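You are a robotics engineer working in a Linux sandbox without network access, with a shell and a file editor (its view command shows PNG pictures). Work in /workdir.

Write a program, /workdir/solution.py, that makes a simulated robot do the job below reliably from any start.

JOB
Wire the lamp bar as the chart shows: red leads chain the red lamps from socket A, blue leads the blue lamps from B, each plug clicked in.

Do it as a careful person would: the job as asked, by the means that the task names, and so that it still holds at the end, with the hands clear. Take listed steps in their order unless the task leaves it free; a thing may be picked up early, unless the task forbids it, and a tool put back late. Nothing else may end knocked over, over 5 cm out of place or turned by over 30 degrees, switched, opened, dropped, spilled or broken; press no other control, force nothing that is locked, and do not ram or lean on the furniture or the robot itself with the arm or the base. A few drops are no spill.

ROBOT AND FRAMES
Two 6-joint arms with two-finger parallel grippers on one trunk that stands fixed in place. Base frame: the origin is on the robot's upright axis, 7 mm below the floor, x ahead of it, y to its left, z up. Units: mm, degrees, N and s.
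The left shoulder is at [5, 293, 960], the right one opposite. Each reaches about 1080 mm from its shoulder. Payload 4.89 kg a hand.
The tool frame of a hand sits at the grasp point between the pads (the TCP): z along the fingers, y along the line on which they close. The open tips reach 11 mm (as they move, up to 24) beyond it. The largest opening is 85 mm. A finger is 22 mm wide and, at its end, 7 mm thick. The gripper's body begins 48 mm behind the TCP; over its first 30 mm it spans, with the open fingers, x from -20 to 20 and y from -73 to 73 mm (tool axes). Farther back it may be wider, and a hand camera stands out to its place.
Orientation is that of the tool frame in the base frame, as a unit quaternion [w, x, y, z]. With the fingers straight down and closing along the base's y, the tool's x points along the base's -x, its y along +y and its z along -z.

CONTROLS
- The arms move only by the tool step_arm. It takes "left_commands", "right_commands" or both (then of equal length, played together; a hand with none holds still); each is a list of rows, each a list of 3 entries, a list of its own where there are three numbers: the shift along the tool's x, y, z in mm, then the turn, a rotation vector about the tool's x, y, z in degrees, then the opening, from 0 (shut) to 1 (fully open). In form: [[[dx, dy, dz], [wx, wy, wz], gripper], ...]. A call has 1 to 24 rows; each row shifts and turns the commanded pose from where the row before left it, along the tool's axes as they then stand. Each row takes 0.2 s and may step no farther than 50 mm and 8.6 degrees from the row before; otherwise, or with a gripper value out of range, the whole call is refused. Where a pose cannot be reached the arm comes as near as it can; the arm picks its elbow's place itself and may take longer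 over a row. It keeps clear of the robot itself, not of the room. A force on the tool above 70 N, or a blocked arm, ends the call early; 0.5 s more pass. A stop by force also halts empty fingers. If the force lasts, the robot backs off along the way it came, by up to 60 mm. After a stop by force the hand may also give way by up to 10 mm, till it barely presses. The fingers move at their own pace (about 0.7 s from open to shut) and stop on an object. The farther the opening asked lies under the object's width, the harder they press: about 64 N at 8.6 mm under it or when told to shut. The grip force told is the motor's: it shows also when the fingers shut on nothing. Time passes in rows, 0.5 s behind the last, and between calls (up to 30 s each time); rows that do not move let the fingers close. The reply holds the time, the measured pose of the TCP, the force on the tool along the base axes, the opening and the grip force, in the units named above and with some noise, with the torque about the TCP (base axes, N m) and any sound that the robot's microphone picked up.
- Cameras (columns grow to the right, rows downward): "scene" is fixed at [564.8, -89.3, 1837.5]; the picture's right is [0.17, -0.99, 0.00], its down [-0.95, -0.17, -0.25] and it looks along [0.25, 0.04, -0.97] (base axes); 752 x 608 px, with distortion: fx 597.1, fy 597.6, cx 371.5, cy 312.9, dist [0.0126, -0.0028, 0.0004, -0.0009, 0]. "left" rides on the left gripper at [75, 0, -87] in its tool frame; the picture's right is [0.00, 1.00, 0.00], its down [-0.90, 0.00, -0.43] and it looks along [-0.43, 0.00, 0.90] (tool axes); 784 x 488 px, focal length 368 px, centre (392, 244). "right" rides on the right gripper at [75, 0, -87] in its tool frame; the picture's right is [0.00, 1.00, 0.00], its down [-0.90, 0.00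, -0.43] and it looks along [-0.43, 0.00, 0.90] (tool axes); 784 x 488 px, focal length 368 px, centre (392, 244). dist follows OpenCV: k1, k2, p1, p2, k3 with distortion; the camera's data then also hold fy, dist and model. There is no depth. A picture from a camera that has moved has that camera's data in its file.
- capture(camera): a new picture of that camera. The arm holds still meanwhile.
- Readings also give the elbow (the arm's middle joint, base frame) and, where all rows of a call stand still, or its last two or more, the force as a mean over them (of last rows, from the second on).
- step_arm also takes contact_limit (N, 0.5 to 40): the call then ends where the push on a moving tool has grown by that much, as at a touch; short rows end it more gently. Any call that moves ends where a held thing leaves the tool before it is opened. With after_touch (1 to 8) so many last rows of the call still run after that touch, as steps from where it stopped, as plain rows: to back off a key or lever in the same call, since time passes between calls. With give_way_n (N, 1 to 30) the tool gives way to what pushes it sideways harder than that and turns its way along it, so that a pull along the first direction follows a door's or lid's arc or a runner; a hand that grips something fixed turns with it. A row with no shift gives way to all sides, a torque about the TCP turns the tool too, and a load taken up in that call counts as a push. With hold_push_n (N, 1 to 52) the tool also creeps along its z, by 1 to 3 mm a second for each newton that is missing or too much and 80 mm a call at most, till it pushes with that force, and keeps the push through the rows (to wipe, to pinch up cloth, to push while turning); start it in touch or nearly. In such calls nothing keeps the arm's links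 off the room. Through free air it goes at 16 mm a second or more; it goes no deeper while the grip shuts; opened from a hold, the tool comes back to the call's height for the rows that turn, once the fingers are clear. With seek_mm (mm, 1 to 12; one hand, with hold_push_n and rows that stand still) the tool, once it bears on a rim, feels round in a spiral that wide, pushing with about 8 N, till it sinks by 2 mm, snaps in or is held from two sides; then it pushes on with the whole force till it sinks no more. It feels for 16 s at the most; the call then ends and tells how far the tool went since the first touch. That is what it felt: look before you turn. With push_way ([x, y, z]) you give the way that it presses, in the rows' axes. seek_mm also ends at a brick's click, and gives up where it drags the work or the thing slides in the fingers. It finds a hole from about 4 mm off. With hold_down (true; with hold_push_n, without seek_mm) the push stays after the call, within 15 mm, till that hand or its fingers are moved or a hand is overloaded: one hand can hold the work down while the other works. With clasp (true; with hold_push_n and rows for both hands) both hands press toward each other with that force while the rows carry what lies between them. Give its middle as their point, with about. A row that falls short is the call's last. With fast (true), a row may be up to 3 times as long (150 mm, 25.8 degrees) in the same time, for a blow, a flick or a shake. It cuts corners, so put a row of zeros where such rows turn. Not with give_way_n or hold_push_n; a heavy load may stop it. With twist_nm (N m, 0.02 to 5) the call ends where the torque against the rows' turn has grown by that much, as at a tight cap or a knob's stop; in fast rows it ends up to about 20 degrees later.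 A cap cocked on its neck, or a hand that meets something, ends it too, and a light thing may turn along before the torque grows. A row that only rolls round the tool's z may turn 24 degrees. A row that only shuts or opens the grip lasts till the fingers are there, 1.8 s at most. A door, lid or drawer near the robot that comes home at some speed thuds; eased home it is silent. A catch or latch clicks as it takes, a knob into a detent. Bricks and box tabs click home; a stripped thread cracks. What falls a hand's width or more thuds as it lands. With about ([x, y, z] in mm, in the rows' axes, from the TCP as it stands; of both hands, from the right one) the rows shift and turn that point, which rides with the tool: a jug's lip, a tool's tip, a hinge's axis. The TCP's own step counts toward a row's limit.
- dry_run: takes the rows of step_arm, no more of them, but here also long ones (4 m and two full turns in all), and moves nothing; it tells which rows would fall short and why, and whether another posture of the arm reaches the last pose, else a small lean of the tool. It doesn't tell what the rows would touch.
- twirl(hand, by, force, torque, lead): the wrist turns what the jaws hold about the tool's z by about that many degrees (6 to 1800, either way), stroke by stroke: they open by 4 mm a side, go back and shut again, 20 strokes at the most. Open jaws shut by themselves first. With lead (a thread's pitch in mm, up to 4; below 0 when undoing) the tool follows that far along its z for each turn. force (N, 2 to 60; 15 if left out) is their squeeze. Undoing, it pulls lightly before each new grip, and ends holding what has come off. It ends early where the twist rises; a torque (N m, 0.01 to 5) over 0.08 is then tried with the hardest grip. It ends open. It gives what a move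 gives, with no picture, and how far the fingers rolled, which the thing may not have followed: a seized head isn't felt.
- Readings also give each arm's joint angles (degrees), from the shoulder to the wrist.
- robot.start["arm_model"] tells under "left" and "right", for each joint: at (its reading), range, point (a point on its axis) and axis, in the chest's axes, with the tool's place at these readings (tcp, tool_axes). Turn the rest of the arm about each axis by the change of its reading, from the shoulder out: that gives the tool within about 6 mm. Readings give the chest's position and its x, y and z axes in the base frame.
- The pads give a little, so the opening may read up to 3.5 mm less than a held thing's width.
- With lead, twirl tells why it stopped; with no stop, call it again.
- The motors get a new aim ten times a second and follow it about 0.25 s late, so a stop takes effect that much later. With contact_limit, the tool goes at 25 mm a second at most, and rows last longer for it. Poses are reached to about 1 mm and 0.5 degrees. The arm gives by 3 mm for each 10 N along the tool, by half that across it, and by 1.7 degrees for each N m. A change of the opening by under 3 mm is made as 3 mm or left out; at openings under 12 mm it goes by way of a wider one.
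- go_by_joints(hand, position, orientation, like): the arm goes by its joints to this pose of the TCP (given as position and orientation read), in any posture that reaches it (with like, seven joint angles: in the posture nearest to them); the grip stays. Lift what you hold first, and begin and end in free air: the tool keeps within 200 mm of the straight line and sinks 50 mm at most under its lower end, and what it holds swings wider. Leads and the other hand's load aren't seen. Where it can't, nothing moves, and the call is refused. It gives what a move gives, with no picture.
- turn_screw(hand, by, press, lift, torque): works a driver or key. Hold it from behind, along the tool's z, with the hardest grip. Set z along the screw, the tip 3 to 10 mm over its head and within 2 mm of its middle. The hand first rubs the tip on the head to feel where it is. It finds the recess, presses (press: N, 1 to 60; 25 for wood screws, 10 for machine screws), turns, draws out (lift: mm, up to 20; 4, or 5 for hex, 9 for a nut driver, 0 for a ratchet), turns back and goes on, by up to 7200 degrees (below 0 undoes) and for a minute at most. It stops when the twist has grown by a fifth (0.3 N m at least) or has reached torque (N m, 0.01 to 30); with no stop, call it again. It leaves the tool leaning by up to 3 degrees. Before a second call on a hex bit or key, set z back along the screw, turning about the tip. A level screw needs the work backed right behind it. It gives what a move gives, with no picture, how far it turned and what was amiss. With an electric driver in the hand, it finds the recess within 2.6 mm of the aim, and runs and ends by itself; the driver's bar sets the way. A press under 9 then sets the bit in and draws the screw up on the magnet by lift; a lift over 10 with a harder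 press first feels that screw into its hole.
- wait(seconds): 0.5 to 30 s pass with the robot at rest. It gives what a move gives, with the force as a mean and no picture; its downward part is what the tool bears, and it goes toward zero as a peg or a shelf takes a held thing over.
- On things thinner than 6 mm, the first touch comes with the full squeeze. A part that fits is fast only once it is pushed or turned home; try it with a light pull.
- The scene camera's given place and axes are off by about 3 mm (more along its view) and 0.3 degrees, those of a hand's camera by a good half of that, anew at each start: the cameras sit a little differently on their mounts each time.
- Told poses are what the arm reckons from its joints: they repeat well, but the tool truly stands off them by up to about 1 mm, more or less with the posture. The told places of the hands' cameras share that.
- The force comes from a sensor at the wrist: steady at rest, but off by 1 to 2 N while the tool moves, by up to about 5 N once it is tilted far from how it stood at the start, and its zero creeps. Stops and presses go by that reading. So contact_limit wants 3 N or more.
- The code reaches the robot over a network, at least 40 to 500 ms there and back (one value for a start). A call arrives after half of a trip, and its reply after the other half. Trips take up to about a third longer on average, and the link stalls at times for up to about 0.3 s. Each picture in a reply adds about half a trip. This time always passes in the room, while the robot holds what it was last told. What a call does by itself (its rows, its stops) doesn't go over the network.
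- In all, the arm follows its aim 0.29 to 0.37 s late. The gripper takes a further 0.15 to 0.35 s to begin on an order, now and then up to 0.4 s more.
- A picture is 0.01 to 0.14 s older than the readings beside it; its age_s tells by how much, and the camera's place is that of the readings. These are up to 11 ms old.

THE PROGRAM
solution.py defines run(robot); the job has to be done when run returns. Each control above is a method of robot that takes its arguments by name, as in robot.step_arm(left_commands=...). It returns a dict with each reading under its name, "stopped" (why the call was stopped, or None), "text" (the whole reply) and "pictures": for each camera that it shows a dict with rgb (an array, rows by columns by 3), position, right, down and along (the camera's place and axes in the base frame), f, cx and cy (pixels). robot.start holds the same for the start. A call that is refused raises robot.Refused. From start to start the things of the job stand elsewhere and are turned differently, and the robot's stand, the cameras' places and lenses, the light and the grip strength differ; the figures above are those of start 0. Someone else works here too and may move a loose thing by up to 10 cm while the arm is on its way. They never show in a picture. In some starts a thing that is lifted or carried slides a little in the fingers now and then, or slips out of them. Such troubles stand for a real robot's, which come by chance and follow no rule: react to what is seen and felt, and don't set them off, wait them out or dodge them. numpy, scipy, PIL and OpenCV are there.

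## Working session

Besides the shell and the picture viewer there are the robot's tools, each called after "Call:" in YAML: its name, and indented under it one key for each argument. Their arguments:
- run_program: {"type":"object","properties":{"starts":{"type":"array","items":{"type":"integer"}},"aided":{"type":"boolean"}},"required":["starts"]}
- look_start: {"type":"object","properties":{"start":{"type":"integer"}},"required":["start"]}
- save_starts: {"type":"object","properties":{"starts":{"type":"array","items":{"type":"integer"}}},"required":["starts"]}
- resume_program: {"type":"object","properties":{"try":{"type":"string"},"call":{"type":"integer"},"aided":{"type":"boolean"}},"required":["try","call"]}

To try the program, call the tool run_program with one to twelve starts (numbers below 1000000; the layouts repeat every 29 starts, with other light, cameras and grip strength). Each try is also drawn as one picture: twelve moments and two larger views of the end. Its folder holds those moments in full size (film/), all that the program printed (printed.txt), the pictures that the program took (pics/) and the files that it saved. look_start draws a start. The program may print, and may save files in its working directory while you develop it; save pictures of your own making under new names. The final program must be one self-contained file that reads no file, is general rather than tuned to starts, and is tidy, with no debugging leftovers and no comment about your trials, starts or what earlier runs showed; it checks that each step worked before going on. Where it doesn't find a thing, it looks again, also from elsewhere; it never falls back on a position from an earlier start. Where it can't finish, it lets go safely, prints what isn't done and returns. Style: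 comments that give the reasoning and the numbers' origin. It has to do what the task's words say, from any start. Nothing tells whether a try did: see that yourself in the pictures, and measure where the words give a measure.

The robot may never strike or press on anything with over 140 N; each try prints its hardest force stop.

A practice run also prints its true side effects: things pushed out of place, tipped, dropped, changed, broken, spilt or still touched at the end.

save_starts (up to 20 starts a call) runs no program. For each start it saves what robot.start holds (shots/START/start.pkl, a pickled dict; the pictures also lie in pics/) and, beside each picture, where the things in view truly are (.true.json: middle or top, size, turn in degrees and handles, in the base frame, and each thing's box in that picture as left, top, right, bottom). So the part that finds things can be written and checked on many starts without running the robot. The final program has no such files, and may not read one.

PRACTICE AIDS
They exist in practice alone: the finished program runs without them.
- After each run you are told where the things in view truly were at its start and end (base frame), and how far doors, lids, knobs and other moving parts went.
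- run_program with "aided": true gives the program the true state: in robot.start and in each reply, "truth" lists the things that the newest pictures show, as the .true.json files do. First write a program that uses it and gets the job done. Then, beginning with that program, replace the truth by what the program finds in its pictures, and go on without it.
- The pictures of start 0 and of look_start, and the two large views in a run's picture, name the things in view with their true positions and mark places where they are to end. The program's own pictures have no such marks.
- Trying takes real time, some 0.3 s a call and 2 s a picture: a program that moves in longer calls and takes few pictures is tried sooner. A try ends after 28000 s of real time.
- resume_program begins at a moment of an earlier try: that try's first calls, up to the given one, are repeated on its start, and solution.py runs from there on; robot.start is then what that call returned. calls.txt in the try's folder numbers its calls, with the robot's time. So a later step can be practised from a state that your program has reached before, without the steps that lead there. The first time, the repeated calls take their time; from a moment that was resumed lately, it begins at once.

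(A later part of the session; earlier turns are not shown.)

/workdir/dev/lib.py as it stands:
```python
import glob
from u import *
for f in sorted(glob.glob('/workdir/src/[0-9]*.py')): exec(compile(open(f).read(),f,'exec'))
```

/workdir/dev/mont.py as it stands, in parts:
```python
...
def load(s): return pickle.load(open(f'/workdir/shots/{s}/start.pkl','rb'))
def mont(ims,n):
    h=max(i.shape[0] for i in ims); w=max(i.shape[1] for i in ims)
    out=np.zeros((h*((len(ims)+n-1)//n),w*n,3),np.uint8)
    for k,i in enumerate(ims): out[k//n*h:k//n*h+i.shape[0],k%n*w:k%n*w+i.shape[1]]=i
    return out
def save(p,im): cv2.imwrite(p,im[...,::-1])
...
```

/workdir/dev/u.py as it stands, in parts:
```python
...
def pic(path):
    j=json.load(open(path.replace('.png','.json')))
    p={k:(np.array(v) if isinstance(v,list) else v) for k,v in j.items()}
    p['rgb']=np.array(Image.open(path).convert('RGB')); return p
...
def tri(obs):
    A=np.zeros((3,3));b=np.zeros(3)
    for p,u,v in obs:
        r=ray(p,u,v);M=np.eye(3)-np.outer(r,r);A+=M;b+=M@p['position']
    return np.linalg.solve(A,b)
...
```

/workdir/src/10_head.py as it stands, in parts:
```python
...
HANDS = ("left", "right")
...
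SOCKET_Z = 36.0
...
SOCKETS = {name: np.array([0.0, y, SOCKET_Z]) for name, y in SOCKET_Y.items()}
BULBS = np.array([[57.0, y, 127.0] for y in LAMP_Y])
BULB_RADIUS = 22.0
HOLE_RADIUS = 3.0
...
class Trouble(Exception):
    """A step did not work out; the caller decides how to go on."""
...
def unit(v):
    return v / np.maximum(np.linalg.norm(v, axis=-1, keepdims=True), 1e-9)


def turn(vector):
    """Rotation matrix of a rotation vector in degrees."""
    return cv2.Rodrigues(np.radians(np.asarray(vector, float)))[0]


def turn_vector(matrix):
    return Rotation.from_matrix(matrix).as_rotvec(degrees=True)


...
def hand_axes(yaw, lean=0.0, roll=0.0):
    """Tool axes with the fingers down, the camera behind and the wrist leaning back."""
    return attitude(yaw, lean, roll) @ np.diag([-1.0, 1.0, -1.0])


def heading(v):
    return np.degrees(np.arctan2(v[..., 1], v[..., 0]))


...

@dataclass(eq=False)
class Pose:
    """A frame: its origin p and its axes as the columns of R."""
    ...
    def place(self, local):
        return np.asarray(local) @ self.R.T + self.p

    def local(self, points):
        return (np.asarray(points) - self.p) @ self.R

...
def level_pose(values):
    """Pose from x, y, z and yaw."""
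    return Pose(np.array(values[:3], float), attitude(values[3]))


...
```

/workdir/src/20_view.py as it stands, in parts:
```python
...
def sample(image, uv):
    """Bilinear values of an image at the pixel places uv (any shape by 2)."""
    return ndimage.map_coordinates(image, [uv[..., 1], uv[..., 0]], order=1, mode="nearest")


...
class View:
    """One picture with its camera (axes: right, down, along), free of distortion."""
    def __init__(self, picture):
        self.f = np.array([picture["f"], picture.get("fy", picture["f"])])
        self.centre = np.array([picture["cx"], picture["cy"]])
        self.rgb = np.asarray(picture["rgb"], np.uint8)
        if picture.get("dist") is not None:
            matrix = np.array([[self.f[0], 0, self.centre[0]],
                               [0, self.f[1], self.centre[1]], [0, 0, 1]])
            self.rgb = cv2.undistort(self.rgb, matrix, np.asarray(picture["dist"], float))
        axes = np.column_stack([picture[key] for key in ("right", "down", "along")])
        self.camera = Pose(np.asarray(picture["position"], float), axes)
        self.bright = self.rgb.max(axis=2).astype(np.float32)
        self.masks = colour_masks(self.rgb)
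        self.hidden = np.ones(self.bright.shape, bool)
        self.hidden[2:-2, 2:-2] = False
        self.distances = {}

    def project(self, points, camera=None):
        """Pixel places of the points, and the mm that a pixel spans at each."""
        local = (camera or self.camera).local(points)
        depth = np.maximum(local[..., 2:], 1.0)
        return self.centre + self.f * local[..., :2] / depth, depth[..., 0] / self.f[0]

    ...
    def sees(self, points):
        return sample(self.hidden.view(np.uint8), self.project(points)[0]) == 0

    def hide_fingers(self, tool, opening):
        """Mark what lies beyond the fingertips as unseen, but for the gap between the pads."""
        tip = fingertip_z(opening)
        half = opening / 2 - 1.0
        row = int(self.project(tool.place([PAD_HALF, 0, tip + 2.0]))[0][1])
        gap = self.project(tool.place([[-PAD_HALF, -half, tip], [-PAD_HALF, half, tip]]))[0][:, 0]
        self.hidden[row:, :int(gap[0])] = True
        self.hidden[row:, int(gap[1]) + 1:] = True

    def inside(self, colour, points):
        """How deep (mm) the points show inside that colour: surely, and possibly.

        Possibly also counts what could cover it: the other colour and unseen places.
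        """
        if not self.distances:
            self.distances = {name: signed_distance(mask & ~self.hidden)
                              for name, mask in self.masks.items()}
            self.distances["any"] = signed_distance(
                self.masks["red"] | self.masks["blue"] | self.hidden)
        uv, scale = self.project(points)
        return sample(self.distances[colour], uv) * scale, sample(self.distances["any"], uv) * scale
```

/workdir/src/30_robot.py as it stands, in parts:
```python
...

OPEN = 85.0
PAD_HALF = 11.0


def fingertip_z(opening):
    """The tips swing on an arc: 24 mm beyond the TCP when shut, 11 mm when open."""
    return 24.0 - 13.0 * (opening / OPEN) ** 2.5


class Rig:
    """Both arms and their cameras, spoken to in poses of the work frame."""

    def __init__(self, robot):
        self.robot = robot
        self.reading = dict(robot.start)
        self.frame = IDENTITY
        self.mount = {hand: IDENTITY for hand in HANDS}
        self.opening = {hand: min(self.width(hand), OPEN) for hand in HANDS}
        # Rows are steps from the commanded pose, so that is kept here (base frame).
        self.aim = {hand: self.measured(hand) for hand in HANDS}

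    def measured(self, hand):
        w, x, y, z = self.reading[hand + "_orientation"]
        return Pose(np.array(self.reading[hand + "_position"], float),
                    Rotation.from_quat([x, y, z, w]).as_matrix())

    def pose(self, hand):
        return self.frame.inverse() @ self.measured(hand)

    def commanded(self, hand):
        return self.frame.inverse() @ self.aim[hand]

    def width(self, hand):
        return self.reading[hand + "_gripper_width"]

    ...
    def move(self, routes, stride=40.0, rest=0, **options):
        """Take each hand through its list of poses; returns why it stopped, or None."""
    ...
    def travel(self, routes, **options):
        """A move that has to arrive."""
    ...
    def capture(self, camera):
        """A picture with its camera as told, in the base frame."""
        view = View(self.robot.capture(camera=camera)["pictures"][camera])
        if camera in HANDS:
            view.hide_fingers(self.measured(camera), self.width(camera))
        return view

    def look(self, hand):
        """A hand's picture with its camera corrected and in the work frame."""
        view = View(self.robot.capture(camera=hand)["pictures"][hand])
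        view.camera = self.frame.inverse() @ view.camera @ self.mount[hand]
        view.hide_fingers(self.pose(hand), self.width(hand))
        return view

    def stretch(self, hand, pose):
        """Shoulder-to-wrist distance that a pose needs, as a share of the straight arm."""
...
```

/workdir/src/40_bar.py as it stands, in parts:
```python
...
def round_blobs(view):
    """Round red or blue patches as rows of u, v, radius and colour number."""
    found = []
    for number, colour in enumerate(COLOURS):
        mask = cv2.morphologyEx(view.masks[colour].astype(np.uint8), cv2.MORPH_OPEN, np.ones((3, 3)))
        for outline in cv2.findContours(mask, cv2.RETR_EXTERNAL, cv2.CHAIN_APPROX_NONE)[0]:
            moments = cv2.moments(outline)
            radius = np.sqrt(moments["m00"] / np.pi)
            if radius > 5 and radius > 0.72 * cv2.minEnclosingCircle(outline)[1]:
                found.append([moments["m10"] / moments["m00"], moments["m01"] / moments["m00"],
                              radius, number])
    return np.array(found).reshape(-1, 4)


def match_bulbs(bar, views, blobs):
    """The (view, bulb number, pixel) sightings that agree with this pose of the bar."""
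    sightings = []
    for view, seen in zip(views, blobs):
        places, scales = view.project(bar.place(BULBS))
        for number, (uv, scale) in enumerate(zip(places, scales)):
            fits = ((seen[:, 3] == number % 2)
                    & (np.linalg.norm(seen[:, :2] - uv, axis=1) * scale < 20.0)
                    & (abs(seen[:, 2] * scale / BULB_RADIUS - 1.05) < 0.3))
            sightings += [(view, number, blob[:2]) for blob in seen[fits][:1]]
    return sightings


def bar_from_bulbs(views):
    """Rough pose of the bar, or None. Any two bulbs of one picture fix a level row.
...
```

```bash
cd /workdir; python3 - <<'E'
import re
p='src/20_view.py'; s=open(p).read()
a=s.index('    def hide_fingers'); b=s.index('    def inside')
s=s[:a]+'''    def hide_fingers(self, tool, opening):
        cover = np.zeros(self.hidden.shape, np.uint8)
        for low, high in finger_boxes(opening):
            corners = np.array(list(itertools.product(*zip(low - 1.0, high + 1.0))))
            outline = cv2.convexHull(self.project(tool.place(corners))[0].round().astype(np.int32))
            cv2.fillConvexPoly(cover, outline, 1)
        self.hidden |= cover > 0

'''+s[b:]
open(p,'w').write(s)
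p='src/30_robot.py'; s=open(p).read()
a=s.index('OPEN = 85'); b=s.index('class Rig')
s=s[:a]+'''OPEN = 85.0
# The hand camera in the tool frame, as given: it looks 25.5 degrees toward the fingers.
CAMERA_AT = np.array([75.0, 0.0, -87.0])
CAMERA_TILT = 25.5
# The hand's outline as boxes (low and high corner, tool frame), measured in pictures
# that one hand took of the other: palm, wrist, the block on its far side, the camera.
HAND_BOXES = np.array([[[-20, -45, -100], [20, 45, -48]], [[-38, -42, -250], [38, 42, -95]],
                       [[-55, -19, -122], [-30, 19, -81]], [[38, -20, -125], [97, 20, -81]]], float)


def finger_boxes(opening):
    """Tips, pads, pad roots, knuckles and links as boxes, each for both fingers."""
    # Half width, thickness and the span along z, with the fingers shut.
    parts = [(11, 7, 18, 24), (11, 12.5, -13, 18), (13, 19, -20, -13), (14, 34, -36, -20),
             (19, 58, -80, -36)]
    rise = 13.0 * (opening / OPEN) ** 2.5  # the fingers swing back by 13 mm as they open
    boxes = []
    for half, thick, top, end in parts:
        for inner in (opening / 2, -opening / 2 - thick):
            boxes.append([[-half, inner, top - rise], [half, inner + thick, end - rise]])
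    return np.array(boxes)


def viewpoint(eye, target):
    """The tool pose that puts the hand camera at eye, looking at target."""
    sight = np.subtract(target, eye)
    from_down = np.degrees(np.arctan2(np.hypot(*sight[:2]), -sight[2]))
    axes = hand_axes(heading(sight), from_down - CAMERA_TILT)
    return Pose(eye - axes @ CAMERA_AT, axes)


'''+s[b:]
open(p,'w').write(s)
p='src/10_head.py'; s=open(p).read()
s=s.replace('[57.0, y, 127.0]','[57.0, y, 122.0]')
open(p,'w').write(s)
E
cat >> src/40_bar.py <<'E'
def find_holes(view, bar):
    """Pixel places of the socket holes in a close picture, by socket name.

    The boxes' faces are redrawn head-on, where every hole is the same dark disc in a
    lighter ring. One shift for the whole row keeps the lettering from being taken.
    """
    step, reach = 0.5, 20.0
    ticks = np.arange(-reach, reach + step, step)
    across, up = np.meshgrid(ticks, ticks)
    sheet = np.stack([0 * up, across, up], axis=-1)
    radius = np.hypot(across, up)
    middle = np.ix_(abs(ticks) < 7, abs(ticks) < 7)
    disc = (radius < HOLE_RADIUS - 1.2)[middle].astype(np.uint8)
    ring = (abs(radius - HOLE_RADIUS - 2.5) < 0.5)[middle].astype(np.uint8)
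    patches, scores = {}, {}
    for name, socket in SOCKETS.items():
        points = bar.place(socket + sheet)
        uv, scale = view.project(points)
        if scale.mean() < 0.9:  # farther off, a hole is under 7 pixels wide
            patch = sample(view.bright, uv)
            around = cv2.erode(patch * view.sees(points), ring)
            patches[name] = patch
            scores[name] = np.clip((around - cv2.dilate(patch, disc)) / (around + 15), 0, 1)
    if not scores:
        return {}
    total = sum(cv2.dilate(score, disc) for score in scores.values()) * (radius < reach - 5)
    shift = sheet.reshape(-1, 3)[total.argmax()]
    holes = {}
    for name, score in scores.items():
        score = score * (np.linalg.norm(sheet - shift, axis=-1) < 5.0)
        if score.max() > 0.2:
            near = np.linalg.norm(sheet - sheet.reshape(-1, 3)[score.argmax()], axis=-1) < 5.0
            shades = patches[name][near]
            dark, light = np.percentile(shades, [10, 70])
            weights = np.clip((0.3 * dark + 0.7 * light - shades) / (0.4 * (light - dark)), 0, 1)
            centre = np.average(sheet[near], axis=0, weights=weights)
            holes[name] = view.project(bar.place(SOCKETS[name] + centre))[0]
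    return holes


def fit_bar(rough, sightings):
    """The bar's pose and each camera's seat on its mount, from (hand, view, socket, pixel).

    Also returns the median miss in pixels.
    """
    def unpack(values):
        seats = values[4:].reshape(2, 6)
        return level_pose(values), {h: Pose(s[:3], turn(s[3:])) for h, s in zip(HANDS, seats)}

    def misses(values):
        bar, mount = unpack(values)
        pixels = [view.project(bar.place(SOCKETS[name]), view.camera @ mount[hand])[0] - uv
                  for hand, view, name, uv in sightings]
        # The mounts are said to be off by about 1.7 mm and 0.17 degrees; that much
        # is weighed like the half pixel to which a hole is found.
        return np.concatenate(pixels + [0.5 * values[4:] / np.tile(np.repeat([1.7, 0.17], 3), 2)])

    first = np.concatenate([rough.p, [heading(rough.R[:, 0])], np.zeros(12)])
    fit = least_squares(misses, first, loss="soft_l1", f_scale=0.7)
    return *unpack(fit.x), np.median(np.linalg.norm(fit.fun[:-12].reshape(-1, 2), axis=1))


E
cat > dev/t_collect.py <<'E'
import pickle
def run(robot):
    rig=Rig(robot)
    rough=bar_from_bulbs([View(p) for p in robot.start['pictures'].values()])
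    rig.frame=rough
    Y0={'left':-100.,'right':-470.}
    S=[];raw=[]
    def err():
        for h in HANDS: print('  ',h,(rig.measured(h).p-rig.aim[h].p).round(1),turn_vector(rig.aim[h].R.T@rig.measured(h).R).round(2),rig.reading[h+'_joint angles'],round(rig.stretch(h,rig.pose(h)),2))
    for k,eye in enumerate([(-130,0,300),(-200,110,190),(-210,0,160),(-200,-110,190)]):
        print(rig.move({h:[viewpoint(np.array(eye)+Y0[h]*Y,[0,Y0[h],SOCKET_Z])] for h in HANDS},rest=1)); err()
        for h in HANDS:
            v=rig.capture(h); H=find_holes(v,rough); print(h,list(H)); raw.append((h,v.camera.p,v.camera.R))
            S+=[(h,v,n,uv) for n,uv in H.items()]
    bar,mount,miss=fit_bar(rough,S)
    print('BAR',bar.p.round(1),(bar.p-rough.p).round(1),round(miss,2),[(m.p.round(1).tolist(),turn_vector(m.R).round(2).tolist()) for m in mount.values()])
    rig.frame,rig.mount=bar,mount
    out=[]
    Y0={'left':-50.,'right':-520.}
    for eye,tx in [((-150,-120,340),-45),((-330,-40,330),-90),((-230,40,360),-160),((-150,120,340),-45)]:
        print(rig.move({h:[viewpoint(np.array(eye)+Y0[h]*Y,[tx,Y0[h]+eye[1],0])] for h in HANDS},rest=1)); err()
        for h in HANDS:
            v=rig.look(h); t=rig.pose(h); out.append((h,v.camera.p,v.camera.R,t.p,t.R))
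    pickle.dump(dict(bar=(bar.p,bar.R),rough=(rough.p,rough.R),views=out,S=[(h,v.camera.p,v.camera.R,n,uv) for h,v,n,uv in S]),open('data.pkl','wb'))
E
cat src/[0-9]*.py dev/t_collect.py > solution.py
```

```text
(no output)
```

Call:
run_program:
  starts: [0,3,4]

```text
start 0: the program ran to its end; ended at 18 s after 24 calls; force stops 0; side effects: none; picture: runs/005_start0/film.png
truly, at the start (base frame, mm): red plug lead middle [680.0, 164.0, 751.0]; red barrel plug middle [770.0, 127.0, 754.0], turned -129.0 degrees; red barrel plug middle [729.0, 102.0, 754.0], turned -111.0 degrees; red plug lead middle [727.0, -59.0, 752.0]; red barrel plug middle [809.0, -17.0, 754.0], turned -82.0 degrees; red barrel plug middle [816.0, -75.0, 754.0], turned -76.0 degrees; red plug lead middle [742.0, -308.0, 750.0]; red barrel plug middle [794.0, -237.0, 754.0], turned -69.0 degrees; red barrel plug middle [829.0, -284.0, 754.0], turned -37.0 degrees; blue plug lead middle [723.0, 127.0, 750.0]; blue barrel plug middle [808.0, 170.0, 754.0], turned -88.0 degrees; blue barrel plug middle [809.0, 89.0, 754.0], turned -100.0 degrees; blue plug lead middle [727.0, -119.0, 750.0]; blue barrel plug middle [816.0, -131.0, 754.0], turned -115.0 degrees; blue barrel plug middle [802.0, -159.0, 754.0], turned -99.0 degrees; blue plug lead middle [664.0, -474.0, 750.0]
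truly, at the end (base frame, mm): red plug lead middle [680.0, 164.0, 751.0]; red barrel plug middle [770.0, 127.0, 754.0], turned -129.0 degrees; red barrel plug middle [729.0, 102.0, 754.0], turned -111.0 degrees; red plug lead middle [727.0, -59.0, 752.0]; red barrel plug middle [809.0, -17.0, 754.0], turned -82.0 degrees; red barrel plug middle [816.0, -75.0, 754.0], turned -76.0 degrees; red plug lead middle [742.0, -308.0, 750.0]; red barrel plug middle [794.0, -237.0, 754.0], turned -69.0 degrees; red barrel plug middle [829.0, -284.0, 754.0], turned -37.0 degrees; blue plug lead middle [723.0, 127.0, 750.0]; blue barrel plug middle [808.0, 170.0, 754.0], turned -88.0 degrees; blue barrel plug middle [809.0, 89.0, 754.0], turned -100.0 degrees; blue plug lead middle [727.0, -119.0, 750.0]; blue barrel plug middle [816.0, -131.0, 754.0], turned -115.0 degrees; blue barrel plug middle [802.0, -159.0, 754.0], turned -99.0 degrees; blue plug lead middle [664.0, -474.0, 750.0]
None
   left [-0.   0.1  0.3] [-0.26  0.16 -0.2 ] [11.8, 51.0, 0.0, 42.2, 93.8, 90.3, 6.5] 0.93
   right [-0.3  0.1 -0. ] [ 0.08  0.02 -0.21] [3.0, 38.9, 0.0, 63.8, 103.4, 90.2, 8.4] 0.85
left ['1 IN', '2 IN', '3 IN', '4 IN', '1 OUT', '2 OUT', '3 OUT']
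right ['3 IN', '4 IN', '5 IN', '6 IN', '3 OUT', '4 OUT']
None
   left [0.5 0.2 0.6] [-0.33 -0.1   0.04] [3.0, 34.9, 0.0, 93.2, 155.1, 74.9, -27.5] 0.69
   right [-0.3 -0.  -0.2] [-0.09 -0.06 -0.02] [15.4, 35.4, 0.0, 90.7, 146.9, 112.7, 45.5] 0.7
left ['A', 'B', '1 IN', '2 IN', '1 OUT']
right ['3 IN', '4 IN', '5 IN', '6 IN', '3 OUT', '4 OUT']
None
   left [0.6 0.1 0.3] [0.05 0.05 0.14] [13.4, 40.0, 0.0, 91.6, 165.3, 94.4, 6.4] 0.7
   right [-0.4 -0.1 -0.1] [-0.1  -0.06  0.07] [5.6, 33.3, 0.0, 104.5, 171.4, 96.1, 9.3] 0.61
left ['A', 'B', '1 IN', '2 IN', '3 IN', '1 OUT', '2 OUT', '3 OUT']
right ['3 IN', '4 IN', '5 IN', '6 IN', '2 OUT', '3 OUT', '4 OUT']
None
   left [-0.5  0.2  1.1] [ 0.02 -0.17 -0.13] [22.6, 42.4, 0.0, 78.2, 143.2, 111.5, 41.7] 0.78
   right [-0.4 -0.6  0.1] [-0.05 -0.32  0.38] [-6.3, 27.1, 0.0, 107.2, 161.7, 75.3, -25.8] 0.59
left ['A', 'B', '1 IN', '2 IN', '3 IN', '1 OUT', '2 OUT']
right ['4 IN', '5 IN', '6 IN', '3 OUT', '4 OUT']
BAR [901.3 216.4 746.5] [-1.5  0.7 -3. ] 0.32 [([1.4, -0.0, 3.6], [-0.0, -0.14, 0.16]), ([2.2, 1.0, 1.7], [0.07, -0.3, 0.17])]
None
   left [-0.4  0.2  0.3] [0.27 0.03 0.3 ] [16.4, 56.9, 0.0, 25.5, 74.2, 88.2, 10.4] 0.98
   right [-0.1  0.  -0.5] [0.17 0.15 0.18] [-10.2, 32.8, 0.0, 68.1, 92.4, 90.9, -4.4] 0.83
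None
   left [-0.2  0.8 -0.2] [0.2  0.07 0.27] [13.0, 17.8, 0.0, 93.1, 121.3, 91.1, 7.1] 0.69
   right [-0.3  0.3 -0.3] [0.08 0.07 0.17] [-3.1, 5.4, 0.0, 108.4, 124.3, 90.5, 2.7] 0.59
None
   left [-0.4  0.2  0.3] [-0.01 -0.12  0.19] [5.3, 36.1, 0.0, 59.8, 81.5, 90.0, -0.5] 0.87
   right [-0.7  0.1 -0. ] [0.   0.22 0.2 ] [3.0, 28.5, 0.0, 72.0, 85.9, 87.8, 8.6] 0.81
None
   left [0.6 0.6 0.4] [ 0.05 -0.07  0.17] [-0.4, 45.6, 0.0, 46.3, 83.7, 90.9, -6.1] 0.92
   right [-0.  -0.2 -0.1] [-0.05  0.28  0.16] [8.2, 42.5, 0.0, 51.8, 86.0, 88.0, 13.8] 0.9

start 3: the program ran to its end; ended at 23 s after 24 calls; force stops 0; side effects: none; picture: runs/005_start3/film.png
truly, at the start (base frame, mm): red plug lead middle [464.0, 45.0, 750.0]; red barrel plug middle [443.0, 126.0, 752.0], turned -6.0 degrees; red barrel plug middle [487.0, 135.0, 752.0], turned -7.0 degrees; red plug lead middle [597.0, -71.0, 748.0]; red barrel plug middle [652.0, -1.0, 752.0], turned -60.0 degrees; red barrel plug middle [688.0, -47.0, 752.0], turned -58.0 degrees; red plug lead middle [681.0, -234.0, 747.0]; red barrel plug middle [709.0, -138.0, 752.0], turned -33.0 degrees; red barrel plug middle [762.0, -196.0, 752.0], turned -37.0 degrees; blue plug lead middle [521.0, 23.0, 748.0]; blue barrel plug middle [559.0, 91.0, 752.0], turned -73.0 degrees; blue barrel plug middle [617.0, 58.0, 752.0], turned -52.0 degrees; blue plug lead middle [742.0, -124.0, 748.0]; blue barrel plug middle [773.0, -39.0, 752.0], turned -36.0 degrees; blue barrel plug middle [826.0, -78.0, 752.0], turned -36.0 degrees; blue plug lead middle [818.0, -338.0, 747.0]
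truly, at the end (base frame, mm): red plug lead middle [464.0, 45.0, 750.0]; red barrel plug middle [443.0, 126.0, 752.0], turned -6.0 degrees; red barrel plug middle [487.0, 135.0, 752.0], turned -7.0 degrees; red plug lead middle [597.0, -71.0, 748.0]; red barrel plug middle [652.0, -1.0, 752.0], turned -60.0 degrees; red barrel plug middle [688.0, -47.0, 752.0], turned -58.0 degrees; red plug lead middle [681.0, -234.0, 747.0]; red barrel plug middle [709.0, -138.0, 752.0], turned -33.0 degrees; red barrel plug middle [762.0, -196.0, 752.0], turned -37.0 degrees; blue plug lead middle [521.0, 23.0, 748.0]; blue barrel plug middle [559.0, 91.0, 752.0], turned -73.0 degrees; blue barrel plug middle [617.0, 58.0, 752.0], turned -52.0 degrees; blue plug lead middle [742.0, -124.0, 748.0]; blue barrel plug middle [773.0, -39.0, 752.0], turned -36.0 degrees; blue barrel plug middle [826.0, -78.0, 752.0], turned -36.0 degrees; blue plug lead middle [818.0, -338.0, 747.0]
None
   left [-0.1  0.1 -0.6] [0.15 0.15 0.04] [17.7, 18.2, 0.0, 97.1, 115.6, 90.5, 69.0] 0.66
   right [-0.7  0.9  0.1] [-0.22 -0.15  0.04] [11.5, 57.6, 0.0, 31.1, 89.3, 89.3, -39.8] 0.96
left ['B', '1 IN', '2 IN', '1 OUT', '2 OUT']
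right ['4 IN', '5 IN', '4 OUT']
None
   left [-0.2  0.1 -0.2] [-0.08 -0.04  0.36] [31.2, 16.2, 0.0, 123.5, 158.8, 114.3, 49.3] 0.47
   right [-0.2  0.6  0.5] [-0.17 -0.39 -0.24] [10.7, 37.9, 0.0, 90.6, 158.7, 83.7, -10.4] 0.7
left ['A', 'B', '1 IN', '2 IN', '1 OUT']
right ['3 IN', '4 IN', '5 IN', '3 OUT', '4 OUT']
None
   left [ 0.3  0.1 -0.4] [ 0.   -0.04  0.18] [34.8, 28.5, 0.0, 104.5, 135.6, 123.9, 85.2] 0.61
   right [-0.4  0.4  0.6] [-0.03 -0.39 -0.08] [2.3, 44.2, 0.0, 82.5, 150.7, 64.7, -43.7] 0.75
left ['A', 'B', '1 IN', '2 IN', '3 IN', '1 OUT', '2 OUT', '3 OUT']
right ['3 IN', '4 IN', '5 IN', '3 OUT', '4 OUT']
None
   left [-0.2  0.3 -0.1] [-0.02 -0.04  0.2 ] [33.6, 37.0, 0.0, 79.4, 102.9, 117.7, 116.9] 0.77
   right [-0.1  0.3  0.1] [ 0.11 -0.23  0.09] [-1.9, 50.8, 0.0, 59.3, 114.8, 59.6, -80.8] 0.87
left ['A', 'B', '1 IN', '2 IN', '3 IN', '1 OUT', '2 OUT']
right ['4 IN', '5 IN', '3 OUT', '4 OUT']
BAR [530.9 215.4 744.6] [-4.9 -4.1  3.7] 0.22 [([-2.2, 0.5, -1.7], [-0.12, 0.08, -0.13]), ([-1.1, 2.1, 1.8], [-0.12, -0.09, -0.17])]
None
   left [0. 0. 0.] [0. 0. 0.] [24.4, 26.8, 0.0, 83.1, 108.2, 93.0, 83.8] 0.75
   right [0. 0. 0.] [0. 0. 0.] [1.9, 71.9, 0.0, 3.1, 76.1, 84.0, -59.4] 1.0
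None
   left [ 0.2 -0.5 -0.6] [ 0.13  0.15 -0.29] [40.2, 16.2, 0.0, 92.8, 108.9, 100.4, 91.9] 0.69
   right [ 0.1  0.2 -0.2] [ 0.02  0.1  -0.29] [-5.5, 34.3, 0.0, 67.6, 107.5, 81.3, -56.8] 0.83
None
   left [ 0.1 -0.8 -0.5] [ 0.25  0.14 -0.2 ] [21.5, 3.0, 0.0, 108.2, 107.1, 75.9, 72.6] 0.59
   right [-0.4 -0.2 -0.2] [0.05 0.2  0.14] [8.0, 46.4, 0.0, 43.4, 79.2, 100.1, -42.4] 0.93
None
   left [-0.4 -0.6 -1.1] [ 0.29  0.07 -0.16] [9.9, -7.0, 0.0, 119.4, 108.6, 82.5, 61.2] 0.51
   right [-0.8  0.2  0.1] [-0.23  0.08 -0.1 ] [15.3, 49.5, 0.0, 40.2, 82.7, 94.8, -35.9] 0.94

start 4: the program ran to its end; ended at 22 s after 24 calls; force stops 0; side effects: none; picture: runs/005_start4/film.png
truly, at the start (base frame, mm): red plug lead middle [717.0, 252.0, 736.0]; red barrel plug middle [804.0, 212.0, 740.0], turned -131.0 degrees; red barrel plug middle [772.0, 201.0, 740.0], turned -114.0 degrees; red plug lead middle [751.0, 7.0, 740.0]; red barrel plug middle [788.0, -38.0, 740.0], turned -141.0 degrees; red barrel plug middle [845.0, -21.0, 741.0], turned -122.0 degrees; red plug lead middle [759.0, -233.0, 736.0]; red barrel plug middle [852.0, -252.0, 740.0], turned -113.0 degrees; red barrel plug middle [824.0, -288.0, 740.0], turned -109.0 degrees; blue plug lead middle [729.0, 86.0, 736.0]; blue barrel plug middle [823.0, 102.0, 740.0], turned -96.0 degrees; blue barrel plug middle [806.0, 66.0, 740.0], turned -76.0 degrees; blue plug lead middle [752.0, -208.0, 738.0]; blue barrel plug middle [787.0, -133.0, 740.0], turned -53.0 degrees; blue barrel plug middle [856.0, -185.0, 740.0], turned -72.0 degrees; blue plug lead middle [712.0, -415.0, 736.0]
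truly, at the end (base frame, mm): red plug lead middle [717.0, 252.0, 736.0]; red barrel plug middle [804.0, 212.0, 740.0], turned -131.0 degrees; red barrel plug middle [772.0, 201.0, 740.0], turned -114.0 degrees; red plug lead middle [751.0, 7.0, 740.0]; red barrel plug middle [788.0, -38.0, 740.0], turned -141.0 degrees; red barrel plug middle [845.0, -21.0, 741.0], turned -122.0 degrees; red plug lead middle [759.0, -233.0, 736.0]; red barrel plug middle [852.0, -252.0, 740.0], turned -113.0 degrees; red barrel plug middle [824.0, -288.0, 740.0], turned -109.0 degrees; blue plug lead middle [729.0, 86.0, 736.0]; blue barrel plug middle [823.0, 102.0, 740.0], turned -96.0 degrees; blue barrel plug middle [806.0, 66.0, 740.0], turned -76.0 degrees; blue plug lead middle [752.0, -208.0, 738.0]; blue barrel plug middle [787.0, -133.0, 740.0], turned -53.0 degrees; blue barrel plug middle [856.0, -185.0, 740.0], turned -72.0 degrees; blue plug lead middle [712.0, -415.0, 736.0]
None
   left [-0.1 -0.1  0. ] [0.01 0.03 0.19] [11.9, 56.4, 0.0, 36.4, 93.5, 90.1, 14.0] 0.95
   right [ 0.3  0.1 -0.4] [ 0.01 -0.09 -0.26] [2.2, 51.3, 0.0, 46.1, 98.2, 90.0, -0.4] 0.92
left ['1 IN', '1 OUT']
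right ['2 IN']
None
   left [-0.6  0.6  0.1] [-0.08  0.15  0.19] [5.4, 39.3, 0.0, 91.0, 159.0, 79.6, -18.7] 0.7
   right [ 0.9 -0.2  0.9] [ 0.08 -0.02  0.03] [11.9, 43.0, 0.0, 82.8, 150.5, 108.6, 34.5] 0.75
left ['B', '1 IN', '2 IN', '1 OUT']
right ['3 IN', '3 OUT']
None
   left [-0.2 -0.  -0. ] [ 0.   -0.14  0.1 ] [15.6, 45.8, 0.0, 85.6, 164.3, 99.9, 14.8] 0.73
   right [ 0.6 -0.   0.5] [0.22 0.08 0.03] [2.2, 42.1, 0.0, 93.2, 169.2, 90.1, -0.1] 0.69
left ['B', '1 IN', '2 IN', '1 OUT']
right ['4 IN', '5 IN', '4 OUT']
None
   left [-1.  -0.1  0.1] [-0.03  0.12  0.29] [23.5, 49.8, 0.0, 68.1, 136.8, 114.4, 50.2] 0.83
   right [ 0.1 -0.2  0.8] [-0.05 -0.35  0.16] [-8.1, 38.0, 0.0, 92.4, 155.2, 71.1, -34.8] 0.69
left ['1 IN', '2 IN', '1 OUT', '2 OUT']
right ['4 IN', '5 IN', '4 OUT']
BAR [901.7 213.8 732.5] [-11.4  -2.8  11.5] 0.3 [([0.2, 0.3, -0.6], [-0.05, -0.07, 0.11]), ([0.1, 0.0, 1.1], [0.01, 1.22, 0.16])]
None
   left [-0.2  0.4  0.3] [ 0.2  -0.07  0.26] [16.6, 66.1, 0.0, 9.7, 67.9, 87.2, 17.9] 1.0
   right [-0.3 -0.6  0.5] [ 0.12 -0.3  -0.21] [-10.1, 45.9, 0.0, 48.0, 86.0, 91.7, -11.9] 0.91
None
   left [-0.4  0.6 -0. ] [-0.16  0.08  0.26] [16.4, 22.0, 0.0, 89.4, 121.3, 93.4, 17.7] 0.71
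   right [-0.   0.3 -0.4] [0.17 0.09 0.11] [-6.8, 14.6, 0.0, 99.6, 124.5, 88.5, -8.3] 0.65
None
   left [-0.5  0.5 -0.4] [-0.01 -0.02  0.12] [6.6, 37.3, 0.0, 60.0, 82.9, 87.8, 8.0] 0.87
   right [ 0.6  0.6 -0.4] [ 0.34 -0.13  0.17] [1.4, 37.0, 0.0, 60.5, 83.1, 90.3, -0.2] 0.86
None
   left [0.  0.1 0. ] [ 0.09 -0.08  0.25] [0.3, 44.4, 0.0, 50.6, 86.7, 89.7, 1.8] 0.9
   right [ 0.6 -0.   0.1] [0.21 0.16 0.15] [7.0, 51.6, 0.0, 37.6, 80.7, 89.4, 5.4] 0.95
```

```bash
cd /workdir; cat > dev/a.py <<'E'
from lib import *
r='/workdir/runs/005_start4'
D=pickle.load(open(r+'/data.pkl','rb')); bar=Pose(*D['bar']); rough=Pose(*D['rough'])
F=sorted(glob.glob(r+'/pics/*.png'))
ims=[]
for f in [F[i] for i in (0,1,7,8)]:
    v=View(pic(f)); im=v.rgb.copy()
    for S in list(SOCKETS.values())+list(BULBS):
        cv2.circle(im,v.project(bar.place(S))[0].round().astype(int),2,(255,255,0),-1)
        cv2.circle(im,v.project(rough.place(S))[0].round().astype(int),2,(255,0,255),-1)
    ims.append(im[::-1,::-1][:300])
save('/workdir/v/m.png',mont(ims,2))
E
cd dev; python3 a.py
```

```text
(no output)
```

View /workdir/v/m.png

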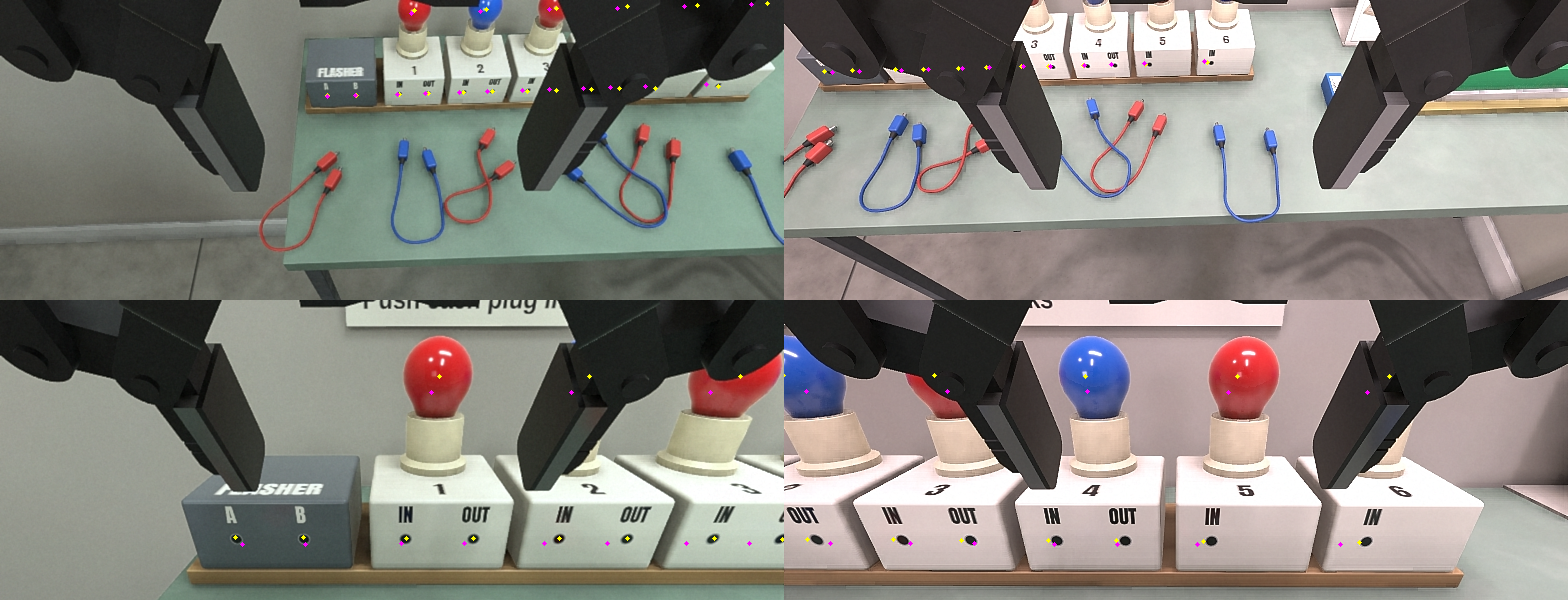

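```bash
cd /workdir; cat > dev/a.py <<'E'
from lib import *
for s in (0,3,4):
    r=f'/workdir/runs/005_start{s}'
    D=pickle.load(open(r+'/data.pkl','rb')); bar=Pose(*D['bar'])
    F=sorted(glob.glob(r+'/pics/*.png'))[3:11]
    for h in HANDS:
        O={}
        for f in F:
            if h not in f: continue
            p=pic(f);v=View(p)
            g=v.bright
            bh=cv2.morphologyEx(g,cv2.MORPH_CLOSE,np.ones((21,21)))
            n,l,st,c=cv2.connectedComponentsWithStats((g<0.6*bh).astype(np.uint8))
            for name,S in SOCKETS.items():
                uv,sc=v.project(bar.place(S)); d=np.linalg.norm(c-uv,axis=1); i=d.argmin()
                if d[i]*sc<9 and 8<st[i,4]*sc*sc<60: O.setdefault(name,[]).append((p,*c[i]))
        print(s,h,' '.join(f"{n}:{bar.local(tri(o)).round(1)}" for n,o in O.items() if len(o)>2))
E
cd dev; python3 a.py
```

```text
0 left A:[-0.6  0.6 36.2] B:[ -0.3 -42.3  36. ] 1 IN:[  -0.1 -106.6   36.1] 2 IN:[   0.5 -203.3   35.9] 3 IN:[   1.3 -299.8   35.6] 1 OUT:[   0.1 -149.5   36.1] 2 OUT:[   0.8 -246.    35.8] 3 OUT:[   1.1 -342.1   35.9]
0 right 3 IN:[  -1.3 -295.4   35.6] 4 IN:[  -0.7 -391.2   35.5] 5 IN:[  -0.2 -486.9   35.4] 6 IN:[   0.1 -582.4   35.4] 2 OUT:[  -1.3 -241.8   35.7] 3 OUT:[  -1.  -337.8   35.6] 4 OUT:[  -0.6 -433.5   35.5]
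3 left B:[ -1.1 -40.9  37.8] 1 IN:[  -0.4 -103.7   35. ] 2 IN:[  -0.3 -198.7   34.6] 3 IN:[  -0.1 -293.9   34.1] 1 OUT:[  -0.4 -145.7   34.8] 2 OUT:[  -0.2 -240.9   34.3] 3 OUT:[  -0.5 -335.2   34.4] A:[ 0.3  1.1 36.2]
3 right 3 IN:[  -1.1 -292.7   34.3] 4 IN:[  -1.1 -388.7   33.6] 5 IN:[  -0.9 -484.7   33. ] 6 IN:[  -1.  -580.7   32.7] 2 OUT:[  -0.9 -238.5   33.8] 3 OUT:[  -1.  -335.    33.9] 4 OUT:[  -1.  -431.    33.4]
4 left A:[-1.  -0.5 35.7] B:[ -0.6 -42.5  35.5] 1 IN:[  -0.4 -105.6   35.6] 2 IN:[   0.  -200.7   35.6] 3 IN:[   0.5 -295.9   35.7] 1 OUT:[  -0.1 -147.6   35.5] 2 OUT:[   0.5 -242.9   35.2] 3 OUT:[   0.5 -337.4   35.8]
4 right 3 IN:[   1.3 -300.1   34.4] 4 IN:[   1.1 -396.    35.1] 5 IN:[   0.6 -491.2   35.1] 6 IN:[   0.2 -585.4   36.6] 2 OUT:[   0.5 -248.7   35.7] 3 OUT:[   1.3 -342.6   34.6] 4 OUT:[   0.9 -438.2   35.4]
```

```bash
cd /workdir; python3 - <<'E'
p='src/40_bar.py'; s=open(p).read()
a=s.index('def fit_bar')
s=s[:a]+'''def find_pad_edges(views, tool, opening):
    """Where the open pads' outlines show, as (point, outward pixel direction, pixel).

    They stand still in one hand's pictures, so the mean picture blurs only the ground.
    The tool pose belongs to the last view.
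    """
    view = views[-1]
    mean = np.log(np.mean([v.bright for v in views], axis=0) + 30)
    tip = finger_boxes(opening)[0, 1, 2]
    offsets = np.arange(-20, 20, 0.25)
    edges = []
    for y in (-opening / 2, opening / 2):
        pad = view.project(tool.place([0, y, tip - 15]))[0]
        for ends in ([[-11, y, tip - 30], [-11, y, tip - 6]], [[-6, y, tip], [6, y, tip]]):
            line = tool.place(np.linspace(*ends, 21))
            uv = view.project(line)[0]
            out = unit((uv[-1] - uv[0])[::-1] * [1, -1])
            out *= np.sign(out @ (uv[10] - pad))
            profile = sample(mean, uv[:, None] + offsets[:, None] * out).mean(axis=0)
            rise = ndimage.gaussian_filter1d(profile, 3, order=1)
            # The pad's own faces also make steps; its outline is the outermost strong one.
            steps = (rise == ndimage.maximum_filter1d(rise, 17)) & (rise >= 0.6 * rise.max())
            if steps.any():
                edges.append((line[10], out, uv[10] + offsets[steps][-1] * out))
    return edges


'''+s[a:]
open(p,'w').write(s)
E
cat > dev/a.py <<'E'
from lib import *
import types
A=[];T=[]
for s in range(40):
    d=load(s); rig=Rig(types.SimpleNamespace(start=d))
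    for h in HANDS:
        v=View(d['pictures'][h]); E=find_pad_edges([v],rig.measured(h),rig.width(h))
        f=lambda t:np.array([o@(uv-v.project(p,v.camera@Pose(t,np.eye(3)))[0]) for p,o,uv in E])
        A.append(f(np.zeros(3))); r=least_squares(f,np.zeros(3)); T.append([*r.x,np.abs(r.fun).max()])
A=np.array(A);T=np.array(T);print(A.mean(0),A.std(0));print(T.mean(0),T.std(0),np.abs(T).max(0)); print(T[[0,1,6,7,8,9]])
E
cd dev; python3 a.py
```

```text
[-0.83 -0.33 -2.03 -1.32] [4.44 4.76 4.9  5.11]
[-0.18  0.57  0.93  0.16] [1.37 1.16 2.2  0.23] [4.78 3.44 5.52 1.48]
[[ 0.23  0.02  5.28  0.04]
 [ 1.01  0.79  1.75  0.11]
 [-1.87  1.04 -0.48  0.05]
 [-1.16  2.92  2.76  0.08]
 [-1.53  1.18  0.56  0.09]
 [ 4.78  0.23 -0.55  0.06]]
```

```bash
cd /workdir; python3 - <<'E'
p='src/40_bar.py'; s=open(p).read()
s=s.replace("mean = np.log(np.mean([v.bright for v in views], axis=0) + 30)","mean = np.mean([v.bright for v in views], axis=0)")
a=s.index("            moments = cv2.moments"); b=s.index("    return np.array(found)")
s=s[:a]+'''            centre, radius = cv2.minEnclosingCircle(outline)
            if radius > 6 and cv2.contourArea(outline) > 0.55 * np.pi * radius ** 2:
                found.append([*centre, radius, number])
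'''+s[b:]
s=s.replace("BULB_RADIUS - 1.05) < 0.3","BULB_RADIUS - 1.1) < 0.3")
a=s.index('def fit_bar')
s=s[:a]+'''def fit_bar(rough, holes, edges):
    """The bar's pose, each camera's seat on its mount, and the holes' median miss (pixels).

    The near pad edges fix a camera's shift and the far holes its turn.
    """
    def unpack(values):
        seats = values[4:].reshape(2, 6)
        return level_pose(values), {h: Pose(s[:3], turn(s[3:])) for h, s in zip(HANDS, seats)}

    def misses(values):
        bar, mount = unpack(values)
        at_holes = [view.project(bar.place(SOCKETS[name]), view.told @ mount[hand])[0] - uv
                    for hand, view, name, uv in holes]
        at_edges = [out @ (view.project(point, view.told @ mount[hand])[0] - uv)
                    for hand, view, point, out, uv in edges]
        # The mounts are said to be off by about 1.7 mm and 0.17 degrees; that much
        # is weighed like the half pixel to which a hole is found.
        seats = 0.5 * values[4:] / np.tile(np.repeat([1.7, 0.17], 3), 2)
        return np.concatenate([soften(np.ravel(at_holes), 1.5), soften(np.array(at_edges), 1.5), seats])

    fit = least_squares(misses, np.concatenate([rough.p, [heading(rough.R[:, 0])], np.zeros(12)]))
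    return *unpack(fit.x), np.median(abs(fit.fun[:2 * len(holes)]))


def find_rough_bar(rig):
    views = [View(picture) for picture in rig.robot.start["pictures"].values()]
    # Further looks draw the hands back and apart, which frees the scene camera's
    # sight too, and sweep their cameras over the room ahead.
    for yaw in (0, 40, -40):
        bar = bar_from_bulbs(views)
        if bar:
            return bar
        rig.travel({hand: [Pose(np.array([430.0, y, 1180.0]), hand_axes(yaw, 20))]
                    for hand, y in zip(HANDS, (220.0, -260.0))}, rest=1)
        views += [rig.capture(camera) for camera in ("scene", *HANDS)]
    bar = bar_from_bulbs(views)
    if not bar:
        raise Trouble("the lamp bar was not found")
    return bar


def locate_bar(rig):
    """Set the rig's work frame on the bar and calibrate both hand cameras against it."""
    bar = find_rough_bar(rig)
    views = {hand: [] for hand in HANDS}
    # The first look is from high up, which is safe while the bar is only roughly known.
    for eyes in ([(-150, 0, 290), (-200, 110, 190), (-170, 0, 150), (-200, -110, 190)],
                 [(-220, -50, 220), (-190, 50, 160)]):
        rig.frame = bar
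        for eye in eyes:
            rig.travel({hand: [rig.viewpoint(hand, eye + y * Y, SOCKETS["A"] + y * Y)]
                        for hand, y in zip(HANDS, (-100.0, -470.0))}, rest=1)
            for hand in HANDS:
                views[hand].append(rig.capture(hand))
        edges = [(hand, views[hand][-1], *edge) for hand in HANDS
                 for edge in find_pad_edges(views[hand], rig.measured(hand), rig.width(hand))]
        miss = np.inf
        for _ in range(2):  # the second pass finds the holes that the rough pose missed
            holes = []
            for hand in HANDS:
                for view in views[hand]:
                    view.camera = view.told @ rig.mount[hand]
                    holes += [(hand, view, *hole) for hole in find_holes(view, bar).items()]
            if len(holes) >= 8:
                bar, rig.mount, miss = fit_bar(bar, holes, edges)
        if miss < 0.8 and all(sum(hole[0] == hand for hole in holes) >= 10 for hand in HANDS):
            rig.frame = bar
            return
    raise Trouble("the sockets were not found")


'''
open(p,'w').write(s)
p='src/20_view.py'; s=open(p).read()
s=s.replace("self.camera = Pose(np.asarray(picture","self.camera = self.told = Pose(np.asarray(picture")
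open(p,'w').write(s)
p='src/10_head.py'; s=open(p).read()
s=s.replace('''@dataclass(eq=False)
class Pose''','''def soften(miss, scale):
    """Residuals whose square grows only linearly beyond scale, so outliers pull little."""
    return miss / (1 + (miss / scale) ** 2) ** 0.25


@dataclass(eq=False)
class Pose''')
open(p,'w').write(s)
p='src/30_robot.py'; s=open(p).read()
a=s.index('def viewpoint'); b=s.index('class Rig')
s=s[:a]+s[b:].rstrip()+'''

    def viewpoint(self, hand, eye, target):
        """The tool pose with the camera at eye, looking at target; farther back if out of reach."""
        for back in np.arange(0, 200, 15.0):
            sight = np.subtract(target, eye) + back * X
            from_down = np.degrees(np.arctan2(np.hypot(*sight[:2]), -sight[2]))
            axes = hand_axes(heading(sight), from_down - CAMERA_TILT)
            pose = Pose(target - sight - axes @ CAMERA_AT, axes)
            if self.stretch(hand, pose) < 0.96:
                break
        return pose


'''
open(p,'w').write(s)
E
cat > dev/t_collect.py <<'E'
import pickle
def run(robot):
    rig=Rig(robot)
    locate_bar(rig); bar=rig.frame
    print(bar.p.round(1),[(m.p.round(1).tolist(),turn_vector(m.R).round(2).tolist()) for m in rig.mount.values()])
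    out=[]
    Y0={'left':-50.,'right':-520.}
    for eye,tx in [((-150,-120,340),-45),((-330,-40,330),-90),((-230,40,360),-160),((-150,120,340),-45)]:
        rig.travel({h:[rig.viewpoint(h,np.array(eye)+Y0[h]*Y,[tx,Y0[h]+eye[1],0])] for h in HANDS},rest=1)
        for h in HANDS:
            v=rig.look(h); t=rig.pose(h); out.append((h,v.camera.p,v.camera.R,t.p,t.R))
    pickle.dump(dict(bar=(bar.p,bar.R),views=out),open('data.pkl','wb'))
E
cat src/[0-9]*.py dev/t_collect.py > solution.py; cd dev; python3 a.py | head -2
```

```text
[-0.68 -0.18 -1.9  -1.01] [4.45 4.77 4.92 5.33]
[-0.17  0.57  0.74  0.21] [1.4  1.22 2.14 0.44] [4.8  4.08 5.25 3.61]
```

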